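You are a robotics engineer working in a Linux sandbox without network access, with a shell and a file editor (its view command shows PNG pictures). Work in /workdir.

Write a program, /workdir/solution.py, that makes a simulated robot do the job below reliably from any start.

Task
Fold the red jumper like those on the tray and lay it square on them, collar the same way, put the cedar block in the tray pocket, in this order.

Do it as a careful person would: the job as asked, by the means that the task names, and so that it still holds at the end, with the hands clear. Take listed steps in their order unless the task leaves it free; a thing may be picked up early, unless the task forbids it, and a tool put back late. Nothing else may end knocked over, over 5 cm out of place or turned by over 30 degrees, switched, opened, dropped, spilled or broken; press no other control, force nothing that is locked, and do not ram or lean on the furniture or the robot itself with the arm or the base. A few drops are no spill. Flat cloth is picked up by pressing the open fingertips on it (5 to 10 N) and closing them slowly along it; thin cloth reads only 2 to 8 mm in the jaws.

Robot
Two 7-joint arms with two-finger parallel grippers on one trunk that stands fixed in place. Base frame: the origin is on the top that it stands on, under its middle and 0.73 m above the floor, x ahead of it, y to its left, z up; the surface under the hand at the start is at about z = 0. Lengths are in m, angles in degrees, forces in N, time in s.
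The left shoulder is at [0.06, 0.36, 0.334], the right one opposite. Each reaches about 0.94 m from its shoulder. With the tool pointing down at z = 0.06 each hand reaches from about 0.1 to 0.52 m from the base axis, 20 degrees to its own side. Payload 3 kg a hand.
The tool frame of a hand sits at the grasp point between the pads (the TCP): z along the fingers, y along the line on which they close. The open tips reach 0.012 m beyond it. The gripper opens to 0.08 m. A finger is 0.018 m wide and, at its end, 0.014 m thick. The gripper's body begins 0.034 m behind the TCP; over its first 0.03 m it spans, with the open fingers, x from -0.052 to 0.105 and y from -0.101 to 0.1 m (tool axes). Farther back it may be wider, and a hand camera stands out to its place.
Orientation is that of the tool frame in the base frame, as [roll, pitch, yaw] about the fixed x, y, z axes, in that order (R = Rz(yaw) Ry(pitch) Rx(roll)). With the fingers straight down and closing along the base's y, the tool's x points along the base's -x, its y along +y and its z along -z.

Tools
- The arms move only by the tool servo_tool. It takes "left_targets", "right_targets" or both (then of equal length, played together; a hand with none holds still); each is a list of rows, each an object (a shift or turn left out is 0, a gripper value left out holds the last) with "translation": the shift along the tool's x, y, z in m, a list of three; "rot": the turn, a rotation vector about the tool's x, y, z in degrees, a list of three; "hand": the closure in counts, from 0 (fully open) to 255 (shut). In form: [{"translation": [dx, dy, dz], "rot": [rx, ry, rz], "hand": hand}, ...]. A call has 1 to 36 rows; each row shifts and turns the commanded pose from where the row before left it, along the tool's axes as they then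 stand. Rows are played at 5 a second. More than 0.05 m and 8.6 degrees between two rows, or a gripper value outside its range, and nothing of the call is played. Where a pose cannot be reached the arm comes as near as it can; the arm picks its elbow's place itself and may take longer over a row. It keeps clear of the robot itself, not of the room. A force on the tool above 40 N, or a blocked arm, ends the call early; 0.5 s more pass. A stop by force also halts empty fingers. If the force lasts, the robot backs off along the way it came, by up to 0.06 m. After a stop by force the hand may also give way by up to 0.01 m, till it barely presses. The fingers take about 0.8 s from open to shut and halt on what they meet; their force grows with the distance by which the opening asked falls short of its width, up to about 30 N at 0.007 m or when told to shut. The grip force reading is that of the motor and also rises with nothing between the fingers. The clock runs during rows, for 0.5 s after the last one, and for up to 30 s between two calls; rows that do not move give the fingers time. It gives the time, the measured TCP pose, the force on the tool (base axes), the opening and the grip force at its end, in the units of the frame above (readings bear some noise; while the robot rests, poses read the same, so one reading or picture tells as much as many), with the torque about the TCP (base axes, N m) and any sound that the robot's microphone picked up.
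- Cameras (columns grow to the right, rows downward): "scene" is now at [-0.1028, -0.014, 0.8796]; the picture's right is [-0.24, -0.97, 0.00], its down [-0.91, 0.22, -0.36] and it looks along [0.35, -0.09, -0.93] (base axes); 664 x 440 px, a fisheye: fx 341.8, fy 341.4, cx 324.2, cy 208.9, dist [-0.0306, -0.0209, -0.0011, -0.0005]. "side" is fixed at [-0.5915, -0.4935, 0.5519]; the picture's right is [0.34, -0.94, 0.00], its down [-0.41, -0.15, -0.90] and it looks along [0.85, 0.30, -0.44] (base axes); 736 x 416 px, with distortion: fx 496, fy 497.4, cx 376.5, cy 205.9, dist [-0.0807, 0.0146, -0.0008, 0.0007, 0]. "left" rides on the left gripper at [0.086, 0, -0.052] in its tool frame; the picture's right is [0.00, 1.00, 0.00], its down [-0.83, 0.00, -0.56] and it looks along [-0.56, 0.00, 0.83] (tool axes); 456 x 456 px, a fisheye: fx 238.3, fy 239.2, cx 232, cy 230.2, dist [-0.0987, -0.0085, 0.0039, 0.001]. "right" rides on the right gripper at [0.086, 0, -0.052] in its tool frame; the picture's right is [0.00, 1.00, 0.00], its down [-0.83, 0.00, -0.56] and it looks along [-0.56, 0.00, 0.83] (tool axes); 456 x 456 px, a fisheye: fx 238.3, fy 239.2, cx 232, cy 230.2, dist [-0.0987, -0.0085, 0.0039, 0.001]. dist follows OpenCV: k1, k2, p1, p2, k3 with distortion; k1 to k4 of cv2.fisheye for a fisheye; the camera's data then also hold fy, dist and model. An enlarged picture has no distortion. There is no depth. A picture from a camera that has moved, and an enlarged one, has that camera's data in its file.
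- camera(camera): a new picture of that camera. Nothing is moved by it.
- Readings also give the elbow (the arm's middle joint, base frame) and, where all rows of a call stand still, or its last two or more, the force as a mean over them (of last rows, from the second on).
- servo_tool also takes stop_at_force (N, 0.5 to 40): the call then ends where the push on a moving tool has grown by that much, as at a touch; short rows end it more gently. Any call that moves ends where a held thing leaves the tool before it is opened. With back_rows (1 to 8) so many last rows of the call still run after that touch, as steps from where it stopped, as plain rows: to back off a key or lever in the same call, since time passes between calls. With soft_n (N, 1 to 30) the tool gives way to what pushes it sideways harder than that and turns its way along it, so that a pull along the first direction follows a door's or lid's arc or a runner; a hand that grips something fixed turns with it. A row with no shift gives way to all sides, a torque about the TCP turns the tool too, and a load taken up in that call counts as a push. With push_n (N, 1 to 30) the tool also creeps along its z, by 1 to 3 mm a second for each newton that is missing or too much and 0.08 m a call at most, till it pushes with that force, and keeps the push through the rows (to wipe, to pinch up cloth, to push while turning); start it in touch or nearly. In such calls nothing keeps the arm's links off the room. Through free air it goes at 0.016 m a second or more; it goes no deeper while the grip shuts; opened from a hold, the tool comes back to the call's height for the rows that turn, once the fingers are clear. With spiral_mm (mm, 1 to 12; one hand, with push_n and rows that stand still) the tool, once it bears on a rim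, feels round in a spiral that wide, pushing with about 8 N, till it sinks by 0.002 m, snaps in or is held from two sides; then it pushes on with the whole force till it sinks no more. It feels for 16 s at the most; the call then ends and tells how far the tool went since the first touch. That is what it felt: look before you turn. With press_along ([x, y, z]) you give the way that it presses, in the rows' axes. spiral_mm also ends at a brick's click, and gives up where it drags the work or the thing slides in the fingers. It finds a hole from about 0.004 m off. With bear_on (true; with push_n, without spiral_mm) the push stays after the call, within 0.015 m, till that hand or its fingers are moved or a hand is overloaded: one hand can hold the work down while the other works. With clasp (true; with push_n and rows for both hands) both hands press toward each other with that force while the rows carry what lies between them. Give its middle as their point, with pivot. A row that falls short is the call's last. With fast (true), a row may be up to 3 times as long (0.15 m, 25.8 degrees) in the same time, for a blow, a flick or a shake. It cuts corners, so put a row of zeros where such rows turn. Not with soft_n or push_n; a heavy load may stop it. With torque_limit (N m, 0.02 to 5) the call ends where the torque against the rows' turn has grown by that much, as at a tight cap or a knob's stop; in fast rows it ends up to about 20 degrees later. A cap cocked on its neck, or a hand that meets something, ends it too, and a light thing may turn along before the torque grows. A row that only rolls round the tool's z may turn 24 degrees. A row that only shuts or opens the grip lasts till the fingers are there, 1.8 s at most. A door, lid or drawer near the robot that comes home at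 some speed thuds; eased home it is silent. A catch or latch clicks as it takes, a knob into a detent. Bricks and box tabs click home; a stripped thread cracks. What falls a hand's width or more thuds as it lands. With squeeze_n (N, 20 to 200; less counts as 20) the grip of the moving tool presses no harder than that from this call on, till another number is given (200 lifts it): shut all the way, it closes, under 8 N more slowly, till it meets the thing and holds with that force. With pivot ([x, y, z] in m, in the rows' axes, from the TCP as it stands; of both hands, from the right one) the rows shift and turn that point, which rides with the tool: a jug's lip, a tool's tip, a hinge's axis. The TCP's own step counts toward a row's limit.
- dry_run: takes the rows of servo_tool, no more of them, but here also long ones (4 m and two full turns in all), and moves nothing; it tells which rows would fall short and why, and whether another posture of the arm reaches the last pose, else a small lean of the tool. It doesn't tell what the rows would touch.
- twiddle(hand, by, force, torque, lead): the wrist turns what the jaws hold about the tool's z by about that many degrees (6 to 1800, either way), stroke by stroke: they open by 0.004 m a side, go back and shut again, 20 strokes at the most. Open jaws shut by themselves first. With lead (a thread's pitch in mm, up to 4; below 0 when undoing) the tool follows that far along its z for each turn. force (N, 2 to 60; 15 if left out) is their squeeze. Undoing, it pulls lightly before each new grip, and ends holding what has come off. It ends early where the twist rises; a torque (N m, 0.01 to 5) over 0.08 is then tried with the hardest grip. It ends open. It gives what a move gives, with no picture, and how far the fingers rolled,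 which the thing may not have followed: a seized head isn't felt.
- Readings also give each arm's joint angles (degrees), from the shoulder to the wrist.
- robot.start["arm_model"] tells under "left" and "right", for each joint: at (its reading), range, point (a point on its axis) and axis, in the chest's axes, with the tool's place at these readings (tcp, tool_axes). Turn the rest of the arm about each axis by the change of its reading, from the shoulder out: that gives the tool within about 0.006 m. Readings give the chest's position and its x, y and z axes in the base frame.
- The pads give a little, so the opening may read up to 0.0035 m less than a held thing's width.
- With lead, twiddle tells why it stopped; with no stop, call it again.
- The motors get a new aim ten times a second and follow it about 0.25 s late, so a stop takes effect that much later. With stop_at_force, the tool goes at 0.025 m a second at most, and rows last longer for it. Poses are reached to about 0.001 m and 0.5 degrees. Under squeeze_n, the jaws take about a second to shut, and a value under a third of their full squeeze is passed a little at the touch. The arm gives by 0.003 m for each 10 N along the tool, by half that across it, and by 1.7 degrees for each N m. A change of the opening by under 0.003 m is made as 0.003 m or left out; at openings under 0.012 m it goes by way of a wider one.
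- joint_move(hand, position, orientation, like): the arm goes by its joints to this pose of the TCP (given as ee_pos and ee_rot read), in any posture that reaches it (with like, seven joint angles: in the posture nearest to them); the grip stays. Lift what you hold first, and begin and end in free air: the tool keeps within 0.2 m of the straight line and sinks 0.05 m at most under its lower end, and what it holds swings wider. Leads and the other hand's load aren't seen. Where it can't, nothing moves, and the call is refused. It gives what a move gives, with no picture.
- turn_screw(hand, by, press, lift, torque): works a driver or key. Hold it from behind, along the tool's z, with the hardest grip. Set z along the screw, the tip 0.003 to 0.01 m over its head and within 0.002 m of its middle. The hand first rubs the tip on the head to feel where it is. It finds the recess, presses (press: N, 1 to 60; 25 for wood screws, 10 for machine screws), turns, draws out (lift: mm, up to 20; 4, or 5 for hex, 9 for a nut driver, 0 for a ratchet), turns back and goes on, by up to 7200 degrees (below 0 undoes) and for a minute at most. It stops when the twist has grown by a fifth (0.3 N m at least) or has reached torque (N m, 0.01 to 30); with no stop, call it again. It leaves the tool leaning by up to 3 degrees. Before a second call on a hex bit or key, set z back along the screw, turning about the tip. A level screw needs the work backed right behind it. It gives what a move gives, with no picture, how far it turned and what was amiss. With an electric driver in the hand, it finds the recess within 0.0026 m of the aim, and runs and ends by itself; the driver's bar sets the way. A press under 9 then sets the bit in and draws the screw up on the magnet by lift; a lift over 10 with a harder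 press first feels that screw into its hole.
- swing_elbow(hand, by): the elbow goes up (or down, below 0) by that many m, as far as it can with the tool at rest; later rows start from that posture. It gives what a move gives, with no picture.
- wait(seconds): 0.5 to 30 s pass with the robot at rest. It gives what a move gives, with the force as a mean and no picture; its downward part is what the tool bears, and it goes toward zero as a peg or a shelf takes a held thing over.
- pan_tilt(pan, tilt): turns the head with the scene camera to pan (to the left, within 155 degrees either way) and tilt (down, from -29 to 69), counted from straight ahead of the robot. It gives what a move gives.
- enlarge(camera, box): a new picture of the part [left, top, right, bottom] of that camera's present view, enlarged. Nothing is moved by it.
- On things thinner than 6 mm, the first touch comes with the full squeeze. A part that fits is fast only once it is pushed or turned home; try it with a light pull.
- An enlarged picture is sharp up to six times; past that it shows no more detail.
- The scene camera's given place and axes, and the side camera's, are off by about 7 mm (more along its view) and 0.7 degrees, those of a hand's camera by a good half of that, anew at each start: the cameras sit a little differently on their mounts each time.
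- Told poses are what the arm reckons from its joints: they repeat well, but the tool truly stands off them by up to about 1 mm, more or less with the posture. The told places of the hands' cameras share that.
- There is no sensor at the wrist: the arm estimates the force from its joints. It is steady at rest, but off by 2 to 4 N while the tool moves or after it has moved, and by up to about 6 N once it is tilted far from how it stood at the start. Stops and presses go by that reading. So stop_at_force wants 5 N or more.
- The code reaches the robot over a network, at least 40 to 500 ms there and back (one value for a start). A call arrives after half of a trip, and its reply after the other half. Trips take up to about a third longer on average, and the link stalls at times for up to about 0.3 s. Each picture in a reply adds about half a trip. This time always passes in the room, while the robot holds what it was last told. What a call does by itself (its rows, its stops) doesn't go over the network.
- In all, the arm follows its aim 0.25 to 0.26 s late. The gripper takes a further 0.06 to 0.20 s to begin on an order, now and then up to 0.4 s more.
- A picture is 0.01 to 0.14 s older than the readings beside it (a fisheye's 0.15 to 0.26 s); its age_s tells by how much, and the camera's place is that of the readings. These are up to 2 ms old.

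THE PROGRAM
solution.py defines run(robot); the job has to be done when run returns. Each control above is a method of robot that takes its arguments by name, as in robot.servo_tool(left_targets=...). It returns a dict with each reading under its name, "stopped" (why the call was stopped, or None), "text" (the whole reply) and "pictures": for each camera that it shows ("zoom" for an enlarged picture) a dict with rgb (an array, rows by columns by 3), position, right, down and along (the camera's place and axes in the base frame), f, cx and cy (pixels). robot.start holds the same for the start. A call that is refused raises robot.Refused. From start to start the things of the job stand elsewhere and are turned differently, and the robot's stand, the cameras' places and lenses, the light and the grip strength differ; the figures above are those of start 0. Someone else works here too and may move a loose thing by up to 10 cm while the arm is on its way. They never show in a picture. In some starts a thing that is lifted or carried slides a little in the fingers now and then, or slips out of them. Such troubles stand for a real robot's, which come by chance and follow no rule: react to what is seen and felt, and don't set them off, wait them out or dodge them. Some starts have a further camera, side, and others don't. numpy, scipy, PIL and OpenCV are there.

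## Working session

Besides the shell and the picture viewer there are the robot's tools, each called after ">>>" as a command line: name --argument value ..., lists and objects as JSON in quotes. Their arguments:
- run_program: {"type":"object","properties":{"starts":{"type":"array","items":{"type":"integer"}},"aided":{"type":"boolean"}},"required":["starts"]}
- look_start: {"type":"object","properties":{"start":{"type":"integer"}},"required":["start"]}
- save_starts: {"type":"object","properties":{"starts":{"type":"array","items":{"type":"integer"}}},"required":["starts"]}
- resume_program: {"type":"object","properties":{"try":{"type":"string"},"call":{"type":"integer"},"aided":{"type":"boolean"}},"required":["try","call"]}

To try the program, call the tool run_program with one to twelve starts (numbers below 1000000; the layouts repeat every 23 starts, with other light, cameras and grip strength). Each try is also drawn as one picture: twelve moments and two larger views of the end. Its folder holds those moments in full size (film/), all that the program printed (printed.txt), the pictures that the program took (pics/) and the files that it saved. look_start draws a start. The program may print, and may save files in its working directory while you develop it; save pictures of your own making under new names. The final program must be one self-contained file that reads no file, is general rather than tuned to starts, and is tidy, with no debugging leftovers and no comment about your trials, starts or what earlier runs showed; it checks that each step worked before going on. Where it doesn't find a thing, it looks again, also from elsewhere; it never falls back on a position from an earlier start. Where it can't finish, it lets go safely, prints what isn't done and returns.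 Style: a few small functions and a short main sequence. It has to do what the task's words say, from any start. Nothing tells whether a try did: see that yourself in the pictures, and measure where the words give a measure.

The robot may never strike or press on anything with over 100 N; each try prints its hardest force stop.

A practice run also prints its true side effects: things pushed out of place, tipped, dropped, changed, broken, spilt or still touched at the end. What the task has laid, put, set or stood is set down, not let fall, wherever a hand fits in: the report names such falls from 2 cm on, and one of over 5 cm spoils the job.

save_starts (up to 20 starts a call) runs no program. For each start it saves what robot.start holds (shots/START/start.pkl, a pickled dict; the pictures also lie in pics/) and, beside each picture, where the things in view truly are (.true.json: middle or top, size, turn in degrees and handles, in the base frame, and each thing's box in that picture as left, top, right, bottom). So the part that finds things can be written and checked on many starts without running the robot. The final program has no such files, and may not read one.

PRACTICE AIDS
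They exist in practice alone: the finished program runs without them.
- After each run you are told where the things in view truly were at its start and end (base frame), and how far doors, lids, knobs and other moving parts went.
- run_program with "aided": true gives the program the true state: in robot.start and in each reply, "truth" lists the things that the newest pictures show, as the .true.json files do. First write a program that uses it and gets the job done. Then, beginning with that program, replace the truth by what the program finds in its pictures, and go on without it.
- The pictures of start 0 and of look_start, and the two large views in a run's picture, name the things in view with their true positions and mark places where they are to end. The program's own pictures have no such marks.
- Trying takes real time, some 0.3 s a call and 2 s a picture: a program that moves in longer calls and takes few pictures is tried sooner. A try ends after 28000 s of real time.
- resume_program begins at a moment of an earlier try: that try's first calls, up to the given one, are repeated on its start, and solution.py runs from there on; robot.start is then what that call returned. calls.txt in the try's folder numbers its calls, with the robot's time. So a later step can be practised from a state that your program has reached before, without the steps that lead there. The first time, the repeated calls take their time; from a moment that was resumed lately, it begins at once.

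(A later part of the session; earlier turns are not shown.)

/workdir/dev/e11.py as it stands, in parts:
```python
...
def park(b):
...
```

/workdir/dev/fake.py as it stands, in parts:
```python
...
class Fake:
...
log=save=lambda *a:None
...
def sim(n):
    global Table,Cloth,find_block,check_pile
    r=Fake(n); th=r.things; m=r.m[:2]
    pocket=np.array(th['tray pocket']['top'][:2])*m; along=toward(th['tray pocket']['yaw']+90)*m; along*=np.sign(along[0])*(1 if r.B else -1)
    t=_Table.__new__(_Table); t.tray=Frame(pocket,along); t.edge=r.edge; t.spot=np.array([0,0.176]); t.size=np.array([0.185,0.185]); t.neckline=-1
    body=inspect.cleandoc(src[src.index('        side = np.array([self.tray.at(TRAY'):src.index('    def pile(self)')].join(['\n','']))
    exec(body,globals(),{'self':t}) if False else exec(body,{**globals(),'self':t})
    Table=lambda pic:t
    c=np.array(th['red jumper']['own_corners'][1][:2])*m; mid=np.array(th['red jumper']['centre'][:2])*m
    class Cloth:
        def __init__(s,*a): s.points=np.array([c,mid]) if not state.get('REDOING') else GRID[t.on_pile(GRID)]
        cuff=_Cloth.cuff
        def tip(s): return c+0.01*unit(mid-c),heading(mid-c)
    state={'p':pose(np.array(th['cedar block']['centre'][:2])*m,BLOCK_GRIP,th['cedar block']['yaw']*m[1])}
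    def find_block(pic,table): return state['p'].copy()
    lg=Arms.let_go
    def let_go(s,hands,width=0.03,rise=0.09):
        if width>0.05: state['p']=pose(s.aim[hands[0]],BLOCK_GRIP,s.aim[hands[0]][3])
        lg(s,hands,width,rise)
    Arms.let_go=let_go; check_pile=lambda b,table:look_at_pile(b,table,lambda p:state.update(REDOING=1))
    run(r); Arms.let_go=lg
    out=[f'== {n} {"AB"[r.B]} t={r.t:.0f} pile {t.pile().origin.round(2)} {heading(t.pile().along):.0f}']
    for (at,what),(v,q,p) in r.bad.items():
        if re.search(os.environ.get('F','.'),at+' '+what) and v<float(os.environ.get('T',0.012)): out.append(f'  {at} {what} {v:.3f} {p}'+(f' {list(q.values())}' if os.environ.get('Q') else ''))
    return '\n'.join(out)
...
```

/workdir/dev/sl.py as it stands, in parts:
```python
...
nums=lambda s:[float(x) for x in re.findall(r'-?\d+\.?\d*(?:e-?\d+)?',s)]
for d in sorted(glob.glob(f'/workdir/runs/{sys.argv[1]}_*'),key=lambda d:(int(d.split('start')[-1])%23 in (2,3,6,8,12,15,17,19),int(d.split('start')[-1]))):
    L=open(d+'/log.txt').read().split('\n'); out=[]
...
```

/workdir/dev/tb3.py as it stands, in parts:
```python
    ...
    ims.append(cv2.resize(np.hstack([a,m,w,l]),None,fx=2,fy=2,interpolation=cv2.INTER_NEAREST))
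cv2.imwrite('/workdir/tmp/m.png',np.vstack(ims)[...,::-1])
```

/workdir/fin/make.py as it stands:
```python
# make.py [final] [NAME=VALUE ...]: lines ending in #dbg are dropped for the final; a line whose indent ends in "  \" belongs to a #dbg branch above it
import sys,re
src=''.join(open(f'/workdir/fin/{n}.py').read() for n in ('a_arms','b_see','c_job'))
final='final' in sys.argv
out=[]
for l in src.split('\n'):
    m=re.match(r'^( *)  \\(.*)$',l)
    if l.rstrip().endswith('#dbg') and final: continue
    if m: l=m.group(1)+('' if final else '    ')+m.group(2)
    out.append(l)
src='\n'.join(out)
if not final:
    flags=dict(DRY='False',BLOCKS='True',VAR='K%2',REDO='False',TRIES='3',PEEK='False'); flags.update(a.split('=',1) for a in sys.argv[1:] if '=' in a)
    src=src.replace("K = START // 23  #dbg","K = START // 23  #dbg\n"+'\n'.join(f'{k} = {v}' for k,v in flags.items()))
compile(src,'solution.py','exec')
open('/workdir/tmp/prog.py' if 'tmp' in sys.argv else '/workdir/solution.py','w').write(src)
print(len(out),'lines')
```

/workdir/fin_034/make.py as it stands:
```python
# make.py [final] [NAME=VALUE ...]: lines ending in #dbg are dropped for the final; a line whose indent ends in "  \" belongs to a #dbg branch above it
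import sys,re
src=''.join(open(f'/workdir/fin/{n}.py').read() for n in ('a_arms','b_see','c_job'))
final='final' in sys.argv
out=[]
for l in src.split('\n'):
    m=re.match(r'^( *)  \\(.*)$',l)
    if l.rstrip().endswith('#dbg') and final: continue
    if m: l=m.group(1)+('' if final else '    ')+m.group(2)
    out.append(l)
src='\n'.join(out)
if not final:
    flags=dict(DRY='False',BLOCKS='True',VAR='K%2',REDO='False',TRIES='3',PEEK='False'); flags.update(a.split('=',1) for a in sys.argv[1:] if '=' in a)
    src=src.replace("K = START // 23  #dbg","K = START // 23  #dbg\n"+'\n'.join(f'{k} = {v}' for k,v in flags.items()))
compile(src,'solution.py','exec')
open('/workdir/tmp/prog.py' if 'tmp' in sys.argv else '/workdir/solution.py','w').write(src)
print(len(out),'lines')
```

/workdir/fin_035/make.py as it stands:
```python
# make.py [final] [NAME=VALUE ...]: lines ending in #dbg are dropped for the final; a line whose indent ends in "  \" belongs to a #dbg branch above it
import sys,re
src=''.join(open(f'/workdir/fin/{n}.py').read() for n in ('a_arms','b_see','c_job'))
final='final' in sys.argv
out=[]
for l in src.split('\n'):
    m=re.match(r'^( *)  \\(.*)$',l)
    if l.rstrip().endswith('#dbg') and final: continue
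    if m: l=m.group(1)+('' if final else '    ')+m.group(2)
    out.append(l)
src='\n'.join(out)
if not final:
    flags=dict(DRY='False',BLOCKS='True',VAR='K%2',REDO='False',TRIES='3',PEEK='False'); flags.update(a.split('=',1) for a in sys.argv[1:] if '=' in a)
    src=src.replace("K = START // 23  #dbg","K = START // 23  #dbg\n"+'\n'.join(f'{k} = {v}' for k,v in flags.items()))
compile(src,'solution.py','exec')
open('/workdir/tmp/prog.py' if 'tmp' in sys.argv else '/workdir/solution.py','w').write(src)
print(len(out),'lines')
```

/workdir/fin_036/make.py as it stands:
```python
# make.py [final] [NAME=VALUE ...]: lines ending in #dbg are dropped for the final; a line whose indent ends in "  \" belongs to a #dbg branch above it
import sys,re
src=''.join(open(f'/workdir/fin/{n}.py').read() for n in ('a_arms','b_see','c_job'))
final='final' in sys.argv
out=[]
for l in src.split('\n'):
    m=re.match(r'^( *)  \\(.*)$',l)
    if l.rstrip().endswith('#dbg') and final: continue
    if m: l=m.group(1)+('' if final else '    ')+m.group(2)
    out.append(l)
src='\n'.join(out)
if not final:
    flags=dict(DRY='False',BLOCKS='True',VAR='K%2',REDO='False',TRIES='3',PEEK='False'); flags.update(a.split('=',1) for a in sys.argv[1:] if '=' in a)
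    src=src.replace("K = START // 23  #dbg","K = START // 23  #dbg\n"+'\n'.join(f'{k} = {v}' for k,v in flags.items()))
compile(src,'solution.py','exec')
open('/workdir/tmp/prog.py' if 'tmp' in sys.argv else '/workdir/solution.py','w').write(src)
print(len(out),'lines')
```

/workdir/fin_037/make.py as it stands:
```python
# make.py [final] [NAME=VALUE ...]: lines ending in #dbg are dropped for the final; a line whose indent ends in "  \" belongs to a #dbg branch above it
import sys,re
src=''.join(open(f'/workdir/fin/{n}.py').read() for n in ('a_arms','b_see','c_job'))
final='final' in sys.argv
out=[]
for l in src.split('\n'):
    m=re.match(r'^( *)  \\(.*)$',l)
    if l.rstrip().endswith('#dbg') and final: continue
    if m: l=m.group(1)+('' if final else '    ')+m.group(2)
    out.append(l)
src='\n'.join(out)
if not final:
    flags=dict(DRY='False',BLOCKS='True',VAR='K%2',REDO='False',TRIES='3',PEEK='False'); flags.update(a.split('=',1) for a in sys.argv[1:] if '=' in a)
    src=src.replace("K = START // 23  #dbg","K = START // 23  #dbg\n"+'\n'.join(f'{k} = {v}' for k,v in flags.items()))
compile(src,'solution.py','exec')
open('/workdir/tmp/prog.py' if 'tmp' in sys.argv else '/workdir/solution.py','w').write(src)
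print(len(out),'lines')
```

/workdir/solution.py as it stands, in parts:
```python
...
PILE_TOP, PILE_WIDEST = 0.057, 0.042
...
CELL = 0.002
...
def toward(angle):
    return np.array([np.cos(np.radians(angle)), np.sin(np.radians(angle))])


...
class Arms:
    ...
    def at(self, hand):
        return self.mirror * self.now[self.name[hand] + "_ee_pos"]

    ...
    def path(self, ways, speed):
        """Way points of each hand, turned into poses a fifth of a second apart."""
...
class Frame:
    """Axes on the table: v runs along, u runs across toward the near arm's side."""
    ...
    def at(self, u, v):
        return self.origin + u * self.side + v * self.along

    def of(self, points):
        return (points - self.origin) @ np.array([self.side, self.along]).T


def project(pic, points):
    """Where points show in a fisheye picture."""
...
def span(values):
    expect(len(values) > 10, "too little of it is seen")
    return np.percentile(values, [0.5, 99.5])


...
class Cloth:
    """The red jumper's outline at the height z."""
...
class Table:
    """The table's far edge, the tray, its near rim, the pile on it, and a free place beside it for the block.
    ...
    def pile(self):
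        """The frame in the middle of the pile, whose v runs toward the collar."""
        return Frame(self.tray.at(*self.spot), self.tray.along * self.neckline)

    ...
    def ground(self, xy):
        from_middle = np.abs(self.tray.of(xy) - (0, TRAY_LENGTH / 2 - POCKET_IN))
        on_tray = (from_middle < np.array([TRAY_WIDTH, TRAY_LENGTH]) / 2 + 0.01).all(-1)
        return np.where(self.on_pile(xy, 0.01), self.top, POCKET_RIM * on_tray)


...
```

```bash
cd /workdir; sed -i "s/src.index('        side = np.array(\[self.tray.at(TRAY')/src.index('        near, far = [np.array')/" dev/fake.py; export OMP_NUM_THREADS=1; python3 fin/make.py tmp DRY=True; python3 dev/fake.py all > tmp/f2.txt 2>&1; diff <(grep -v real tmp/f.txt | sed 's/:[0-9]*//g') <(grep -v real tmp/f2.txt| sed 's/:[0-9]*//g') | head; grep -c . tmp/f2.txt
cat > dev/t23.py <<'E'
# the final build's seeing on saved pictures
import glob,pickle
exec(open('/workdir/solution.py').read())
for d in sorted(glob.glob('/workdir/runs/036_*')):
    t=Table(pickle.load(open(sorted(glob.glob(d+'/*_tray.pkl'))[-1],'rb')))
    bl=find_block(pickle.load(open(sorted(glob.glob(d+'/*_blockview.pkl'))[0],'rb')),t)
    print(d[-3:],round(t.edge,3),round(t.rim,3),t.pile().origin.round(3),t.pile().along.round(2),t.park.round(3),bl.round(3), t.ground(t.tray.origin), '|', [l for l in open(d+'/log.txt') if l.startswith('table')][0][:70])
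E
python3 dev/t23.py
```

```text
1057 lines
119
230 0.63 0.139 [ 0.204 -0.044] [0.93 0.36] [ 0.38  -0.225] [2.00000e-03 1.22000e-01 1.80000e-02 1.40906e+02 0.00000e+00 0.00000e+00] 0.03 | table 0.63 rim 0.139 pile [ 0.204 -0.044] [0.932 0.362] [0.178 0.189]

236 0.469 0.069 [ 0.332 -0.048] [-1.    0.07] [ 0.38  -0.291] [4.09e-01 1.81e-01 1.80e-02 9.00e+01 0.00e+00 0.00e+00] 0.03 | table 0.469 rim 0.069 pile [ 0.332 -0.048] [-0.998  0.067] [0.178 0.18
238 0.417 -0.012 [ 0.291 -0.126] [-1.    0.04] [ 0.362 -0.35 ] [3.4100e-01 5.6000e-02 1.8000e-02 3.5538e+01 0.0000e+00 0.0000e+00] 0.03 | table 0.417 rim -0.012 pile [ 0.291 -0.126] [-0.999  0.036] [0.179 0.1
239 0.632 0.107 [ 0.171 -0.005] [1.   0.01] [ 0.38  -0.243] [2.40e-02 1.52e-01 1.80e-02 1.80e+02 0.00e+00 0.00e+00] 0.03 | table 0.632 rim 0.107 pile [ 0.171 -0.005] [1.   0.01] [0.181 0.193]

240 0.632 0.045 [ 0.209 -0.065] [ 0.9  -0.44] [ 0.38 -0.35] [3.2000e-02 1.3300e-01 1.8000e-02 5.0194e+01 0.0000e+00 0.0000e+00] 0.03 | table 0.632 rim 0.045 pile [ 0.209 -0.065] [ 0.898 -0.441] [0.178 0.18
241 0.619 0.076 [ 0.211 -0.099] [0.95 0.32] [ 0.38  -0.288] [2.100e-02 1.310e-01 1.800e-02 8.682e+01 0.000e+00 0.000e+00] 0.03 | table 0.619 rim 0.076 pile [ 0.211 -0.099] [0.947 0.322] [0.173 0.184]
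246 0.63 0.189 [0.211 0.083] [ 0.98 -0.21] [ 0.38  -0.189] [-1.4000e-02  1.8500e-01  1.8000e-02  5.3746e+01  0.0000e+00  0.0000e+00] 0.03 | table 0.63 rim 0.189 pile [0.211 0.083] [ 0.978 -0.21 ] [0.186 0.19 ]

248 0.636 0.021 [ 0.205 -0.092] [ 0.93 -0.36] [ 0.38 -0.35] [1.5000e-02 1.8500e-01 1.8000e-02 6.3435e+01 0.0000e+00 0.0000e+00] 0.03 | table 0.636 rim 0.021 pile [ 0.205 -0.092] [ 0.934 -0.356] [0.178 0.18
249 0.467 0.073 [ 0.291 -0.04 ] [-1.    0.06] [ 0.38  -0.286] [3.7700e-01 1.5900e-01 1.8000e-02 9.8746e+01 0.0000e+00 0.0000e+00] 0.03 | table 0.467 rim 0.073 pile [ 0.291 -0.04 ] [-0.998  0.061] [0.176 0.18
250 0.629 0.058 [ 0.194 -0.104] [0.97 0.25] [ 0.38  -0.295] [1.30e-02 1.58e-01 1.80e-02 4.50e+01 0.00e+00 0.00e+00] 0.03 | table 0.629 rim 0.058 pile [ 0.194 -0.104] [0.968 0.252] [0.177 0.189]
251 0.628 0.111 [0.204 0.007] [ 0.97 -0.24] [ 0.38  -0.279] [-9.0000e-03  1.8200e-01  1.8000e-02  4.3531e+01  0.0000e+00  0.0000e+00] 0.03 | table 0.628 rim 0.111 pile [0.204 0.007] [ 0.972 -0.236] [0.18  0.188]
261 0.417 -0.013 [ 0.291 -0.128] [-1.    0.04] [ 0.362 -0.35 ] [3.4100e-01 5.3000e-02 1.8000e-02 3.4992e+01 0.0000e+00 0.0000e+00] 0.03 | table 0.417 rim -0.013 pile [ 0.291 -0.128] [-0.999  0.037] [0.178 0.1
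```

>>> run_program --starts '[262,263,264,265,266,267,268,269,270,271,272,273]'

```text
start 262: the program ran to its end; ended at 394 s after 163 calls; force stops 1, the hardest at 40 N; side effects: none; picture: runs/037_start262/film.png
truly, at the start (base frame, m): red jumper middle [0.181, -0.647, 0.023], its own corners (two of the hem, then the upper outer ends) [[0.169, -0.578, 0.003], [0.24, -0.756, 0.003], [0.163, -0.717, 0.035], [0.159, -0.62, 0.001]], the middle of its top edge [0.241, -0.666, 0.004], 19% lying open; cedar block middle [0.031, -0.15, 0.011], turned 177.0 degrees; tray pocket top [0.35, 0.006, 0.006], turned -91.0 degrees
truly, at the end (base frame, m): red jumper middle [0.167, -0.004, 0.071], its own corners (two of the hem, then the upper outer ends) [[0.234, -0.087, 0.074], [0.247, 0.056, 0.069], [0.226, -0.086, 0.058], [0.217, 0.048, 0.07]], the middle of its top edge [0.251, 0.018, 0.059], 22% lying open; cedar block middle [0.348, -0.002, 0.017], turned -91.0 degrees; tray pocket top [0.35, 0.006, 0.006], turned -91.0 degrees; folded grey jumper middle [0.171, 0.002, 0.044], turned -89.0 degrees; knitwear tray middle [0.229, 0.007, 0.015], turned -91.0 degrees; folded cream jumper middle [0.177, 0.01, 0.019], turned -92.0 degrees

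start 263: the program ran to its end; ended at 421 s after 176 calls; force stops 0; side effects: none; picture: runs/037_start263/film.png
truly, at the start (base frame, m): red jumper middle [0.112, -0.597, 0.023], its own corners (two of the hem, then the upper outer ends) [[0.058, -0.552, 0.003], [0.228, -0.642, 0.003], [0.143, -0.661, 0.035], [0.078, -0.59, 0.001]], the middle of its top edge [0.17, -0.572, 0.004], 19% lying open; cedar block middle [0.033, -0.135, 0.011], turned 132.0 degrees; tray pocket top [0.365, 0.146, 0.006], turned -64.0 degrees; knitwear tray middle [0.256, 0.092, 0.015], turned -64.0 degrees; folded grey jumper middle [0.206, 0.062, 0.044], turned -63.0 degrees; folded cream jumper middle [0.205, 0.08, 0.019], turned -65.0 degrees
truly, at the end (base frame, m): red jumper middle [0.195, 0.069, 0.071], its own corners (two of the hem, then the upper outer ends) [[0.295, 0.065, 0.061], [0.23, 0.158, 0.062], [0.29, 0.051, 0.058], [0.208, 0.12, 0.064]], the middle of its top edge [0.267, 0.11, 0.059], 22% lying open; cedar block middle [0.37, 0.144, 0.017], turned 115.0 degrees; tray pocket top [0.365, 0.146, 0.006], turned -64.0 degrees; folded grey jumper middle [0.206, 0.062, 0.044], turned -63.0 degrees; knitwear tray middle [0.256, 0.092, 0.015], turned -64.0 degrees; folded cream jumper middle [0.205, 0.08, 0.019], turned -65.0 degrees
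Trying again: stopped in row 2 (right hand): the held thing left the tool; the commanded pose is now the measured one

start 264: the program ran to its end; ended at 372 s after 162 calls; force stops 0; side effects: none; picture: runs/037_start264/film.png
truly, at the start (base frame, m): red jumper middle [0.148, -0.609, 0.023], its own corners (two of the hem, then the upper outer ends) [[0.133, -0.541, 0.003], [0.214, -0.715, 0.003], [0.135, -0.679, 0.035], [0.125, -0.583, 0.001]], the middle of its top edge [0.21, -0.625, 0.004], 18% lying open; cedar block middle [0.017, -0.133, 0.011], turned -87.0 degrees; tray pocket top [0.378, 0.045, 0.006], turned -110.0 degrees; knitwear tray middle [0.263, 0.086, 0.015], turned -110.0 degrees
truly, at the end (base frame, m): red jumper middle [0.208, 0.101, 0.071], its own corners (two of the hem, then the upper outer ends) [[0.273, 0.011, 0.068], [0.306, 0.15, 0.062], [0.252, 0.016, 0.058], [0.264, 0.108, 0.062]], the middle of its top edge [0.294, 0.085, 0.059], 23% lying open; cedar block middle [0.377, 0.048, 0.017], turned 70.0 degrees; tray pocket top [0.378, 0.045, 0.006], turned -110.0 degrees; folded grey jumper middle [0.207, 0.1, 0.044], turned -108.0 degrees; knitwear tray middle [0.263, 0.086, 0.015], turned -110.0 degrees; folded cream jumper middle [0.212, 0.105, 0.019], turned -111.0 degrees

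start 265: the program ran to its end; ended at 337 s after 148 calls; force stops 1, the hardest at 40 N; side effects: none; picture: runs/037_start265/film.png
truly, at the start (base frame, m): red jumper middle [0.232, 0.577, 0.023], its own corners (two of the hem, then the upper outer ends) [[0.287, 0.534, 0.003], [0.114, 0.618, 0.003], [0.198, 0.64, 0.035], [0.266, 0.572, 0.001]], the middle of its top edge [0.174, 0.551, 0.004], 19% lying open; cedar block middle [0.37, 0.164, 0.011], turned 79.0 degrees; tray pocket top [0.134, -0.065, 0.006], turned 85.0 degrees; folded grey jumper middle [0.313, -0.076, 0.044], turned 86.0 degrees; folded cream jumper middle [0.304, -0.083, 0.019], turned 83.0 degrees
truly, at the end (base frame, m): red jumper middle [0.305, -0.079, 0.07], its own corners (two of the hem, then the upper outer ends) [[0.252, 0.0, 0.065], [0.216, -0.133, 0.061], [0.249, -0.011, 0.058], [0.258, -0.097, 0.066]], the middle of its top edge [0.216, -0.074, 0.058], 22% lying open; cedar block middle [0.131, -0.064, 0.017], turned -95.0 degrees; tray pocket top [0.134, -0.065, 0.006], turned 85.0 degrees; folded grey jumper middle [0.313, -0.076, 0.044], turned 86.0 degrees; knitwear tray middle [0.255, -0.076, 0.015], turned 85.0 degrees; folded cream jumper middle [0.304, -0.083, 0.019], turned 83.0 degrees

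start 266: the program ran to its end; ended at 366 s after 164 calls; force stops 1, the hardest at 40 N; side effects: none; picture: runs/037_start266/film.png
truly, at the start (base frame, m): red jumper middle [0.056, -0.617, 0.023], its own corners (two of the hem, then the upper outer ends) [[0.022, -0.556, 0.003], [0.148, -0.701, 0.003], [0.062, -0.689, 0.035], [0.026, -0.599, 0.001]], the middle of its top edge [0.119, -0.615, 0.004], 19% lying open; cedar block middle [0.006, -0.107, 0.011], turned -84.0 degrees; tray pocket top [0.384, -0.019, 0.006], turned -83.0 degrees; knitwear tray middle [0.263, -0.033, 0.015], turned -83.0 degrees; folded grey jumper middle [0.206, -0.046, 0.044], turned -82.0 degrees; folded cream jumper middle [0.209, -0.03, 0.019], turned -84.0 degrees
truly, at the end (base frame, m): red jumper middle [0.209, -0.049, 0.07], its own corners (two of the hem, then the upper outer ends) [[0.297, -0.081, 0.059], [0.285, 0.032, 0.07], [0.285, -0.096, 0.058], [0.251, -0.012, 0.064]], the middle of its top edge [0.29, -0.018, 0.064], 22% lying open; cedar block middle [0.375, -0.027, 0.017], turned 97.0 degrees; tray pocket top [0.384, -0.019, 0.006], turned -83.0 degrees; folded grey jumper middle [0.206, -0.046, 0.044], turned -82.0 degrees; knitwear tray middle [0.263, -0.033, 0.015], turned -83.0 degrees; folded cream jumper middle [0.209, -0.03, 0.019], turned -84.0 degrees

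start 267: the program ran to its end; ended at 390 s after 160 calls; force stops 0; side effects: none; picture: runs/037_start267/film.png
truly, at the start (base frame, m): red jumper middle [0.149, -0.587, 0.023], its own corners (two of the hem, then the upper outer ends) [[0.107, -0.531, 0.003], [0.252, -0.657, 0.003], [0.165, -0.657, 0.035], [0.118, -0.573, 0.001]], the middle of its top edge [0.212, -0.576, 0.004], 19% lying open; cedar block middle [0.034, -0.174, 0.011], turned -56.0 degrees; tray pocket top [0.396, -0.024, 0.006], turned -78.0 degrees; knitwear tray middle [0.278, -0.05, 0.015], turned -78.0 degrees; folded grey jumper middle [0.222, -0.067, 0.044], turned -77.0 degrees; folded cream jumper middle [0.223, -0.046, 0.019], turned -79.0 degrees
truly, at the end (base frame, m): red jumper middle [0.22, -0.067, 0.07], its own corners (two of the hem, then the upper outer ends) [[0.301, -0.105, 0.071], [0.283, 0.016, 0.066], [0.3, -0.116, 0.058], [0.255, -0.007, 0.065]], the middle of its top edge [0.305, -0.044, 0.059], 24% lying open; cedar block middle [0.399, -0.024, 0.017], turned 102.0 degrees; tray pocket top [0.396, -0.025, 0.006], turned -78.0 degrees; folded grey jumper middle [0.222, -0.067, 0.044], turned -77.0 degrees; knitwear tray middle [0.278, -0.05, 0.015], turned -78.0 degrees; folded cream jumper middle [0.223, -0.046, 0.019], turned -79.0 degrees

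start 268: the program ran to its end; ended at 354 s after 146 calls; force stops 1, the hardest at 40 N; side effects: none; picture: runs/037_start268/film.png
truly, at the start (base frame, m): red jumper middle [0.232, 0.616, 0.023], its own corners (two of the hem, then the upper outer ends) [[0.242, 0.547, 0.003], [0.173, 0.726, 0.003], [0.25, 0.685, 0.035], [0.253, 0.589, 0.001]], the middle of its top edge [0.171, 0.636, 0.004], 19% lying open; cedar block middle [0.373, 0.129, 0.011], turned -94.0 degrees; tray pocket top [0.139, -0.088, 0.006], turned 100.0 degrees; folded grey jumper middle [0.315, -0.053, 0.044], turned 101.0 degrees; folded cream jumper middle [0.313, -0.072, 0.019], turned 98.0 degrees
truly, at the end (base frame, m): red jumper middle [0.319, -0.055, 0.069], its own corners (two of the hem, then the upper outer ends) [[0.233, -0.004, 0.066], [0.249, -0.147, 0.064], [0.239, -0.019, 0.058], [0.282, -0.095, 0.067]], the middle of its top edge [0.236, -0.074, 0.065], 23% lying open; cedar block middle [0.133, -0.089, 0.017], turned 99.0 degrees; tray pocket top [0.139, -0.088, 0.006], turned 99.0 degrees; folded grey jumper middle [0.315, -0.053, 0.044], turned 101.0 degrees; knitwear tray middle [0.258, -0.068, 0.015], turned 99.0 degrees; folded cream jumper middle [0.313, -0.072, 0.019], turned 98.0 degrees

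start 269: the program ran to its end; ended at 351 s after 160 calls; force stops 0; side effects: none; picture: runs/037_start269/film.png
truly, at the start (base frame, m): red jumper middle [0.064, -0.64, 0.023], its own corners (two of the hem, then the upper outer ends) [[0.052, -0.571, 0.003], [0.123, -0.749, 0.003], [0.046, -0.71, 0.035], [0.042, -0.613, 0.001]], the middle of its top edge [0.124, -0.659, 0.004], 18% lying open; cedar block middle [-0.004, -0.185, 0.011], turned 127.0 degrees; tray pocket top [0.388, -0.046, 0.006], turned -78.0 degrees; knitwear tray middle [0.269, -0.071, 0.015], turned -78.0 degrees; folded grey jumper middle [0.214, -0.089, 0.044], turned -77.0 degrees; folded cream jumper middle [0.215, -0.068, 0.019], turned -79.0 degrees
truly, at the end (base frame, m): red jumper middle [0.205, -0.095, 0.072], its own corners (two of the hem, then the upper outer ends) [[0.292, -0.154, 0.075], [0.279, -0.003, 0.065], [0.268, -0.151, 0.058], [0.258, -0.053, 0.065]], the middle of its top edge [0.295, -0.084, 0.059], 22% lying open; cedar block middle [0.392, -0.043, 0.017], turned -78.0 degrees; tray pocket top [0.388, -0.046, 0.006], turned -78.0 degrees; folded grey jumper middle [0.214, -0.089, 0.044], turned -77.0 degrees; knitwear tray middle [0.269, -0.071, 0.015], turned -78.0 degrees; folded cream jumper middle [0.215, -0.068, 0.019], turned -79.0 degrees

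start 270: the program ran to its end; ended at 406 s after 160 calls; force stops 0; side effects: none; picture: runs/037_start270/film.png
truly, at the start (base frame, m): red jumper middle [0.273, 0.594, 0.023], its own corners (two of the hem, then the upper outer ends) [[0.309, 0.534, 0.003], [0.177, 0.674, 0.003], [0.264, 0.665, 0.035], [0.303, 0.577, 0.001]], the middle of its top edge [0.209, 0.59, 0.004], 19% lying open; cedar block middle [0.378, 0.134, 0.011], turned -15.0 degrees; tray pocket top [0.157, -0.036, 0.006], turned 88.0 degrees; folded grey jumper middle [0.337, -0.038, 0.044], turned 89.0 degrees; folded cream jumper middle [0.329, -0.045, 0.019], turned 86.0 degrees; knitwear tray middle [0.279, -0.041, 0.015], turned 88.0 degrees
truly, at the end (base frame, m): red jumper middle [0.336, -0.039, 0.069], its own corners (two of the hem, then the upper outer ends) [[0.269, 0.038, 0.071], [0.256, -0.106, 0.066], [0.27, 0.018, 0.058], [0.295, -0.077, 0.068]], the middle of its top edge [0.251, -0.036, 0.062], 23% lying open; cedar block middle [0.16, -0.039, 0.017], turned 87.0 degrees; tray pocket top [0.157, -0.036, 0.006], turned 88.0 degrees; folded grey jumper middle [0.337, -0.038, 0.044], turned 89.0 degrees; knitwear tray middle [0.279, -0.041, 0.015], turned 88.0 degrees; folded cream jumper middle [0.329, -0.045, 0.019], turned 86.0 degrees
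Trying again: the fingers missed the block

start 271: the program ran to its end; ended at 406 s after 158 calls; force stops 0; side effects: none; picture: runs/037_start271/film.png
truly, at the start (base frame, m): red jumper middle [0.098, -0.665, 0.023], its own corners (two of the hem, then the upper outer ends) [[0.056, -0.609, 0.003], [0.201, -0.735, 0.003], [0.114, -0.735, 0.035], [0.067, -0.651, 0.001]], the middle of its top edge [0.161, -0.654, 0.004], 19% lying open; cedar block middle [0.013, -0.188, 0.011], turned -63.0 degrees; tray pocket top [0.368, 0.154, 0.006], turned -69.0 degrees; knitwear tray middle [0.254, 0.111, 0.015], turned -69.0 degrees; folded grey jumper middle [0.202, 0.086, 0.044], turned -68.0 degrees; folded cream jumper middle [0.202, 0.105, 0.019], turned -71.0 degrees
truly, at the end (base frame, m): red jumper middle [0.205, 0.095, 0.07], its own corners (two of the hem, then the upper outer ends) [[0.302, 0.071, 0.06], [0.264, 0.191, 0.066], [0.297, 0.04, 0.058], [0.227, 0.159, 0.065]], the middle of its top edge [0.275, 0.131, 0.059], 24% lying open; cedar block middle [0.376, 0.157, 0.017], turned -68.0 degrees; tray pocket top [0.368, 0.154, 0.006], turned -69.0 degrees; folded grey jumper middle [0.202, 0.086, 0.044], turned -68.0 degrees; knitwear tray middle [0.254, 0.111, 0.015], turned -69.0 degrees; folded cream jumper middle [0.202, 0.105, 0.019], turned -71.0 degrees

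start 272: the program ran to its end; ended at 382 s after 179 calls; force stops 0; side effects: none; picture: runs/037_start272/film.png
truly, at the start (base frame, m): red jumper middle [0.216, 0.577, 0.023], its own corners (two of the hem, then the upper outer ends) [[0.257, 0.52, 0.003], [0.114, 0.649, 0.003], [0.201, 0.647, 0.035], [0.248, 0.563, 0.001]], the middle of its top edge [0.153, 0.567, 0.004], 19% lying open; cedar block middle [0.376, 0.154, 0.011], turned 99.0 degrees; tray pocket top [0.111, -0.036, 0.006], turned 87.0 degrees; folded grey jumper middle [0.29, -0.041, 0.044], turned 88.0 degrees; folded cream jumper middle [0.282, -0.048, 0.019], turned 85.0 degrees
truly, at the end (base frame, m): red jumper middle [0.292, -0.04, 0.07], its own corners (two of the hem, then the upper outer ends) [[0.236, 0.036, 0.069], [0.208, -0.11, 0.07], [0.215, 0.002, 0.058], [0.256, -0.057, 0.067]], the middle of its top edge [0.205, -0.042, 0.059], 22% lying open; cedar block middle [0.1, -0.081, 0.017], turned -93.0 degrees; tray pocket top [0.111, -0.036, 0.006], turned 87.0 degrees; folded grey jumper middle [0.29, -0.041, 0.044], turned 88.0 degrees; folded cream jumper middle [0.282, -0.049, 0.019], turned 85.0 degrees; knitwear tray middle [0.232, -0.043, 0.015], turned 87.0 degrees
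Trying again: the block isn't where it was

start 273: the program ran to its end; ended at 375 s after 161 calls; force stops 0; side effects: none; picture: runs/037_start273/film.png
truly, at the start (base frame, m): red jumper middle [0.176, -0.58, 0.023], its own corners (two of the hem, then the upper outer ends) [[0.139, -0.521, 0.003], [0.274, -0.658, 0.003], [0.187, -0.651, 0.035], [0.146, -0.563, 0.001]], the middle of its top edge [0.24, -0.575, 0.004], 19% lying open; cedar block middle [0.015, -0.164, 0.011], turned -42.0 degrees; tray pocket top [0.367, 0.058, 0.006], turned -105.0 degrees; knitwear tray middle [0.249, 0.088, 0.015], turned -105.0 degrees
truly, at the end (base frame, m): red jumper middle [0.203, 0.096, 0.069], its own corners (two of the hem, then the upper outer ends) [[0.279, 0.029, 0.053], [0.314, 0.13, 0.058], [0.247, 0.017, 0.058], [0.261, 0.126, 0.068]], the middle of its top edge [0.284, 0.075, 0.061], 24% lying open; cedar block middle [0.378, 0.054, 0.017], turned 73.0 degrees; tray pocket top [0.367, 0.058, 0.006], turned -105.0 degrees; folded grey jumper middle [0.192, 0.098, 0.044], turned -104.0 degrees; knitwear tray middle [0.249, 0.088, 0.015], turned -105.0 degrees; folded cream jumper middle [0.198, 0.104, 0.019], turned -106.0 degrees
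```

```bash
cd /workdir; ls runs/037_start262 runs/037_start262/pics runs/037_start262/film; cat runs/037_start262/pics/$(ls runs/037_start262/pics | grep json | tail -1); cat runs/037_start262/printed.txt; tail -40 runs/037_start262/calls.txt
```

```text
runs/037_start262:
calls.txt
film
film.png
pics
printed.txt
solution.py

runs/037_start262/film:
00_0s.png
01_20s.png
02_47s.png
03_64s.png
04_95s.png
05_116s.png
06_154s.png
07_187s.png
08_231s.png
09_274s.png
10_341s.png
11_394s.png

runs/037_start262/pics:
000_left.json
000_left.png
000_right.json
000_right.png
000_scene.json
000_scene.png
000_side.json
000_side.png
006_right.json
006_right.png
014_left.json
014_left.png
016_left.json
016_left.png
024_right.json
024_right.png
042_right.json
042_right.png
045_right.json
045_right.png
048_right.json
048_right.png
063_left.json
063_left.png
084_left.json
084_left.png
105_right.json
105_right.png
110_right.json
110_right.png
125_right.json
125_right.png
141_left.json
141_left.png
143_left.json
143_left.png
147_right.json
147_right.png
149_right.json
149_right.png
178_left.json
178_left.png
180_left.json
180_left.png
185_left.json
185_left.png
200_left.json
200_left.png
{"position": [0.3481, -0.0013, 0.4209], "right": [1.0, -0.001, -0.002], "down": [-0.0005, -0.9692, 0.2463], "along": [-0.0022, -0.2463, -0.9692], "f": 238.3, "cx": 232.0, "cy": 230.2, "fy": 239.2, "dist": [-0.0987, -0.0085, 0.0039, 0.001], "model": "fisheye", "age_s": 0.211}123 293.9 s servo_tool
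124 296.2 s servo_tool
125 302.9 s servo_tool
126 306.0 s servo_tool
127 312.9 s servo_tool
128 314.4 s swing_elbow
129 318.4 s servo_tool
130 319.7 s servo_tool
131 323.2 s servo_tool
132 325.0 s servo_tool
133 326.3 s swing_elbow
134 328.5 s joint_move
135 331.3 s joint_move
136 332.6 s servo_tool
137 339.9 s servo_tool
138 341.3 s servo_tool
139 349.3 s servo_tool
140 351.2 s swing_elbow
141 353.8 s joint_move
142 354.0 s camera
143 357.4 s joint_move
144 357.6 s camera
145 360.3 s joint_move
146 360.6 s dry_run
147 363.1 s servo_tool
148 363.4 s camera
149 364.8 s servo_tool
150 366.8 s servo_tool
151 368.7 s servo_tool
152 371.8 s servo_tool
153 372.8 s joint_move
154 373.1 s dry_run
155 379.3 s servo_tool
156 382.0 s servo_tool
157 383.1 s servo_tool
158 384.9 s servo_tool
159 388.1 s joint_move
160 391.1 s joint_move
161 393.1 s joint_move
162 393.3 s camera
```

View /workdir/runs/037_start262/film.png

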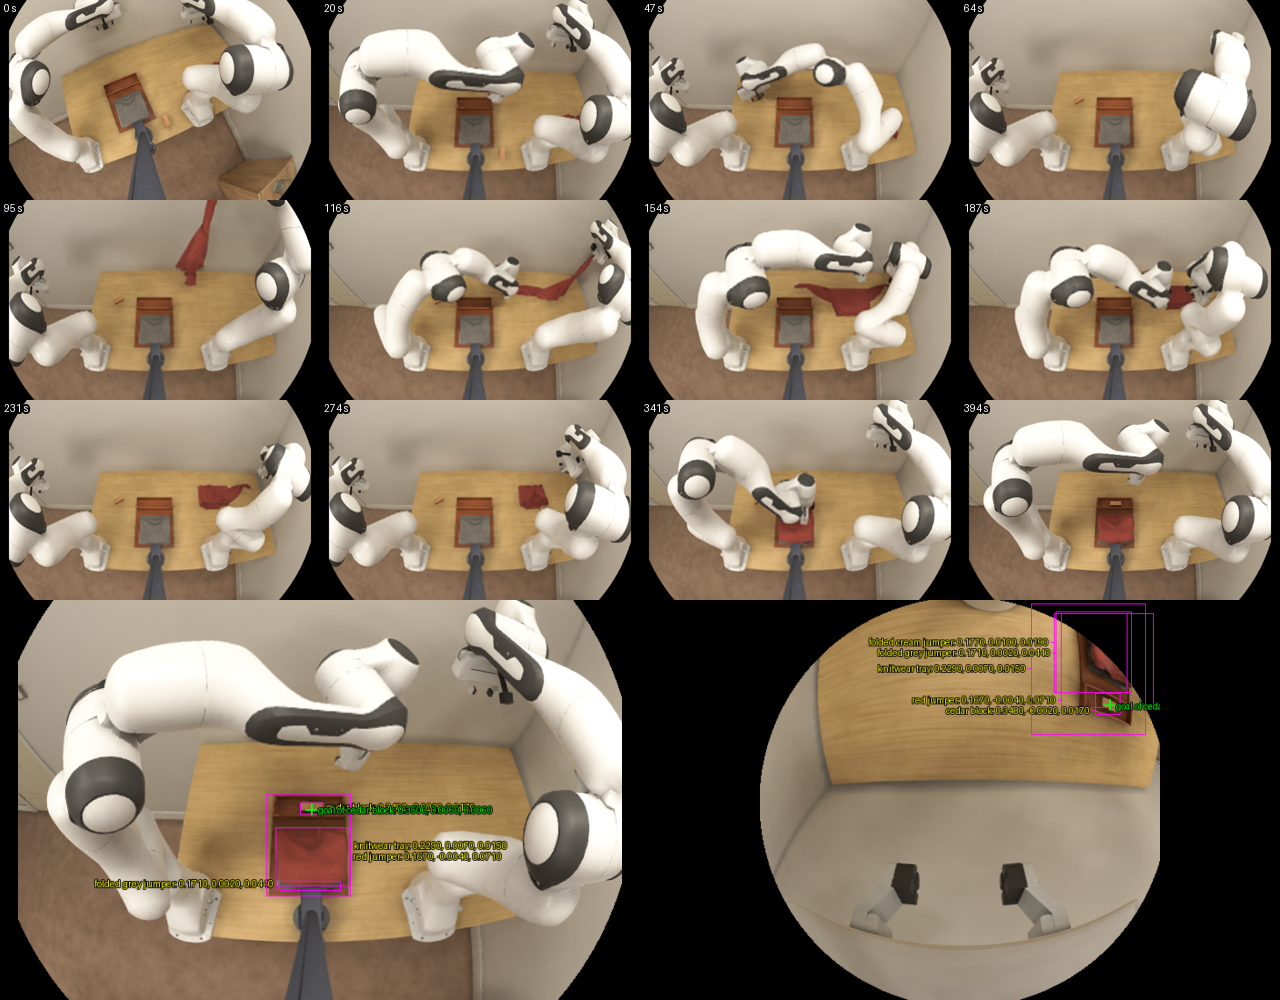

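```bash
cd /workdir; cat > dev/truth_fin.py <<'E'
# start: (grey x, y, turned), (red x, y), (neck x, y)
T={262:((.171,.002,-89),(.167,-.004),(.251,.018)),263:((.206,.062,-63),(.195,.069),(.267,.11)),264:((.207,.1,-108),(.208,.101),(.294,.085)),
265:((.313,-.076,86),(.305,-.079),(.216,-.074)),266:((.206,-.046,-82),(.209,-.049),(.29,-.018)),267:((.222,-.067,-77),(.22,-.067),(.305,-.044)),
268:((.315,-.053,101),(.319,-.055),(.236,-.074)),269:((.214,-.089,-77),(.205,-.095),(.295,-.084)),270:((.337,-.038,89),(.336,-.039),(.251,-.036)),
271:((.202,.086,-68),(.205,.095),(.275,.131)),272:((.29,-.041,88),(.292,-.04),(.205,-.042)),273:((.192,.098,-104),(.203,.096),(.284,.075))}
E
cat > dev/t30.py <<'E'
# t30.py RUN: the last view of the pile in un-aided tries, rectified, with the true pile outline (green) and +15 mm (yellow)
import os,glob,json,sys
from PIL import Image
exec(open('/workdir/solution.py').read()); exec(open('/workdir/dev/truth_fin.py').read())
ims=[]; S=0.0006
for d in sorted(glob.glob(f'/workdir/runs/{sys.argv[1]}_*')):
    s=int(d.split('start')[-1]); (x,y,a),red,neck=T[s]; G=Frame((x,y),toward(a+90)); best=None
    for j in sorted(glob.glob(d+'/pics/*.json')):
        c=json.load(open(j))
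        if 'scene' in j or 'side' in j: continue
        if abs(c['right'][1])>0.95 and abs(c['position'][2]-0.42)<0.02 and abs(c['position'][1]-y)<0.03 and c['position'][0]<0.36: best=j
    pic={k:np.array(v) if isinstance(v,list) else v for k,v in json.load(open(best)).items()}; pic['rgb']=np.array(Image.open(best[:-4]+'png').convert('RGB'))
    U,V=np.meshgrid(np.arange(0.125,-0.125,-S),np.arange(0.125,-0.125,-S))
    P=np.dstack([G.origin+U[...,None]*G.side+V[...,None]*G.along,np.full(U.shape,PILE_TOP+0.016)])
    px=project(pic,P).astype(np.float32); im=cv2.remap(pic['rgb'],px[...,0],px[...,1],cv2.INTER_CUBIC)[...,::-1].copy()
    to=lambda xy: tuple(((0.125-G.of(xy))/S).round().astype(int).tolist())
    for m,c in ((0,(0,255,0)),(0.015,(0,255,255))):
        cv2.polylines(im,[np.array([to(G.at(u*(0.092+m),v*(0.0915+m))) for u,v in ((1,1),(1,-1),(-1,-1),(-1,1))])],True,c,1)
    cl=Cloth(pic,PILE_TOP+0.016); e=np.array([span(c) for c in G.of(cl.points).T]); off=e-np.outer((0.092,0.0915),(-1,1))
    print(s,os.path.basename(best),'true centre',G.of(np.array(red)).round(3),'neck',G.of(np.array(neck)).round(3),'size',np.ptp(e,axis=1).round(3),'edges out(+)',(off*(-1,1)).ravel().round(3),'fill',round(len(cl.points)*CELL**2/np.ptp(e,axis=1).prod(),2))
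    cv2.putText(im,str(s),(3,12),0,0.45,(0,255,0),1); ims.append(im)
while len(ims)%4: ims.append(ims[0]*0)
cv2.imwrite('/workdir/tmp/m.png',np.vstack([np.hstack(ims[i:i+4]) for i in range(0,len(ims),4)]))
E
python3 dev/t30.py 037
```

```text
262 178_left.json true centre [-0.006 -0.004] neck [0.015 0.08 ] size [0.198 0.165] edges out(+) [ 0.017 -0.003 -0.009 -0.009] fill 0.96
263 194_left.json true centre [ 0.011 -0.007] neck [0.015 0.076] size [0.193 0.177] edges out(+) [-0.     0.009  0.001 -0.007] fill 0.92
264 179_left.json true centre [0.001 0.001] neck [0.013 0.087] size [0.184 0.178] edges out(+) [-0.003  0.003 -0.004 -0.001] fill 0.97
265 159_right.json true centre [-0.004  0.008] neck [-0.005  0.097] size [0.189 0.178] edges out(+) [ 0.004  0.001 -0.016  0.012] fill 0.91
266 177_left.json true centre [-0.003  0.003] neck [0.016 0.087] size [0.183 0.18 ] edges out(+) [ 0.007 -0.008  0.    -0.003] fill 0.95
267 174_left.json true centre [ 0.    -0.002] neck [0.004 0.086] size [0.196 0.176] edges out(+) [ 0.007  0.005 -0.004 -0.004] fill 0.98
268 159_right.json true centre [-0.003 -0.004] neck [-0.006  0.082] size [0.184 0.174] edges out(+) [ 0.003 -0.003 -0.012  0.003] fill 0.99
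269 171_left.json true centre [-0.004 -0.01 ] neck [-0.013  0.08 ] size [0.189 0.195] edges out(+) [ 0.006 -0.001  0.018 -0.005] fill 0.93
270 174_right.json true centre [-0.001  0.001] neck [0.    0.086] size [0.188 0.175] edges out(+) [ 0.005 -0.001 -0.012  0.004] fill 0.97
271 175_left.json true centre [0.007 0.006] neck [0.014 0.085] size [0.196 0.17 ] edges out(+) [ 0.003  0.009 -0.022  0.009] fill 0.93
272 160_right.json true centre [ 0.001 -0.002] neck [-0.004  0.085] size [0.174 0.189] edges out(+) [-0.004 -0.006 -0.004  0.01 ] fill 0.97
273 176_left.json true centre [0.001 0.011] neck [-0.     0.095] size [0.193 0.18 ] edges out(+) [ 0.006  0.003 -0.023  0.02 ] fill 0.95
```

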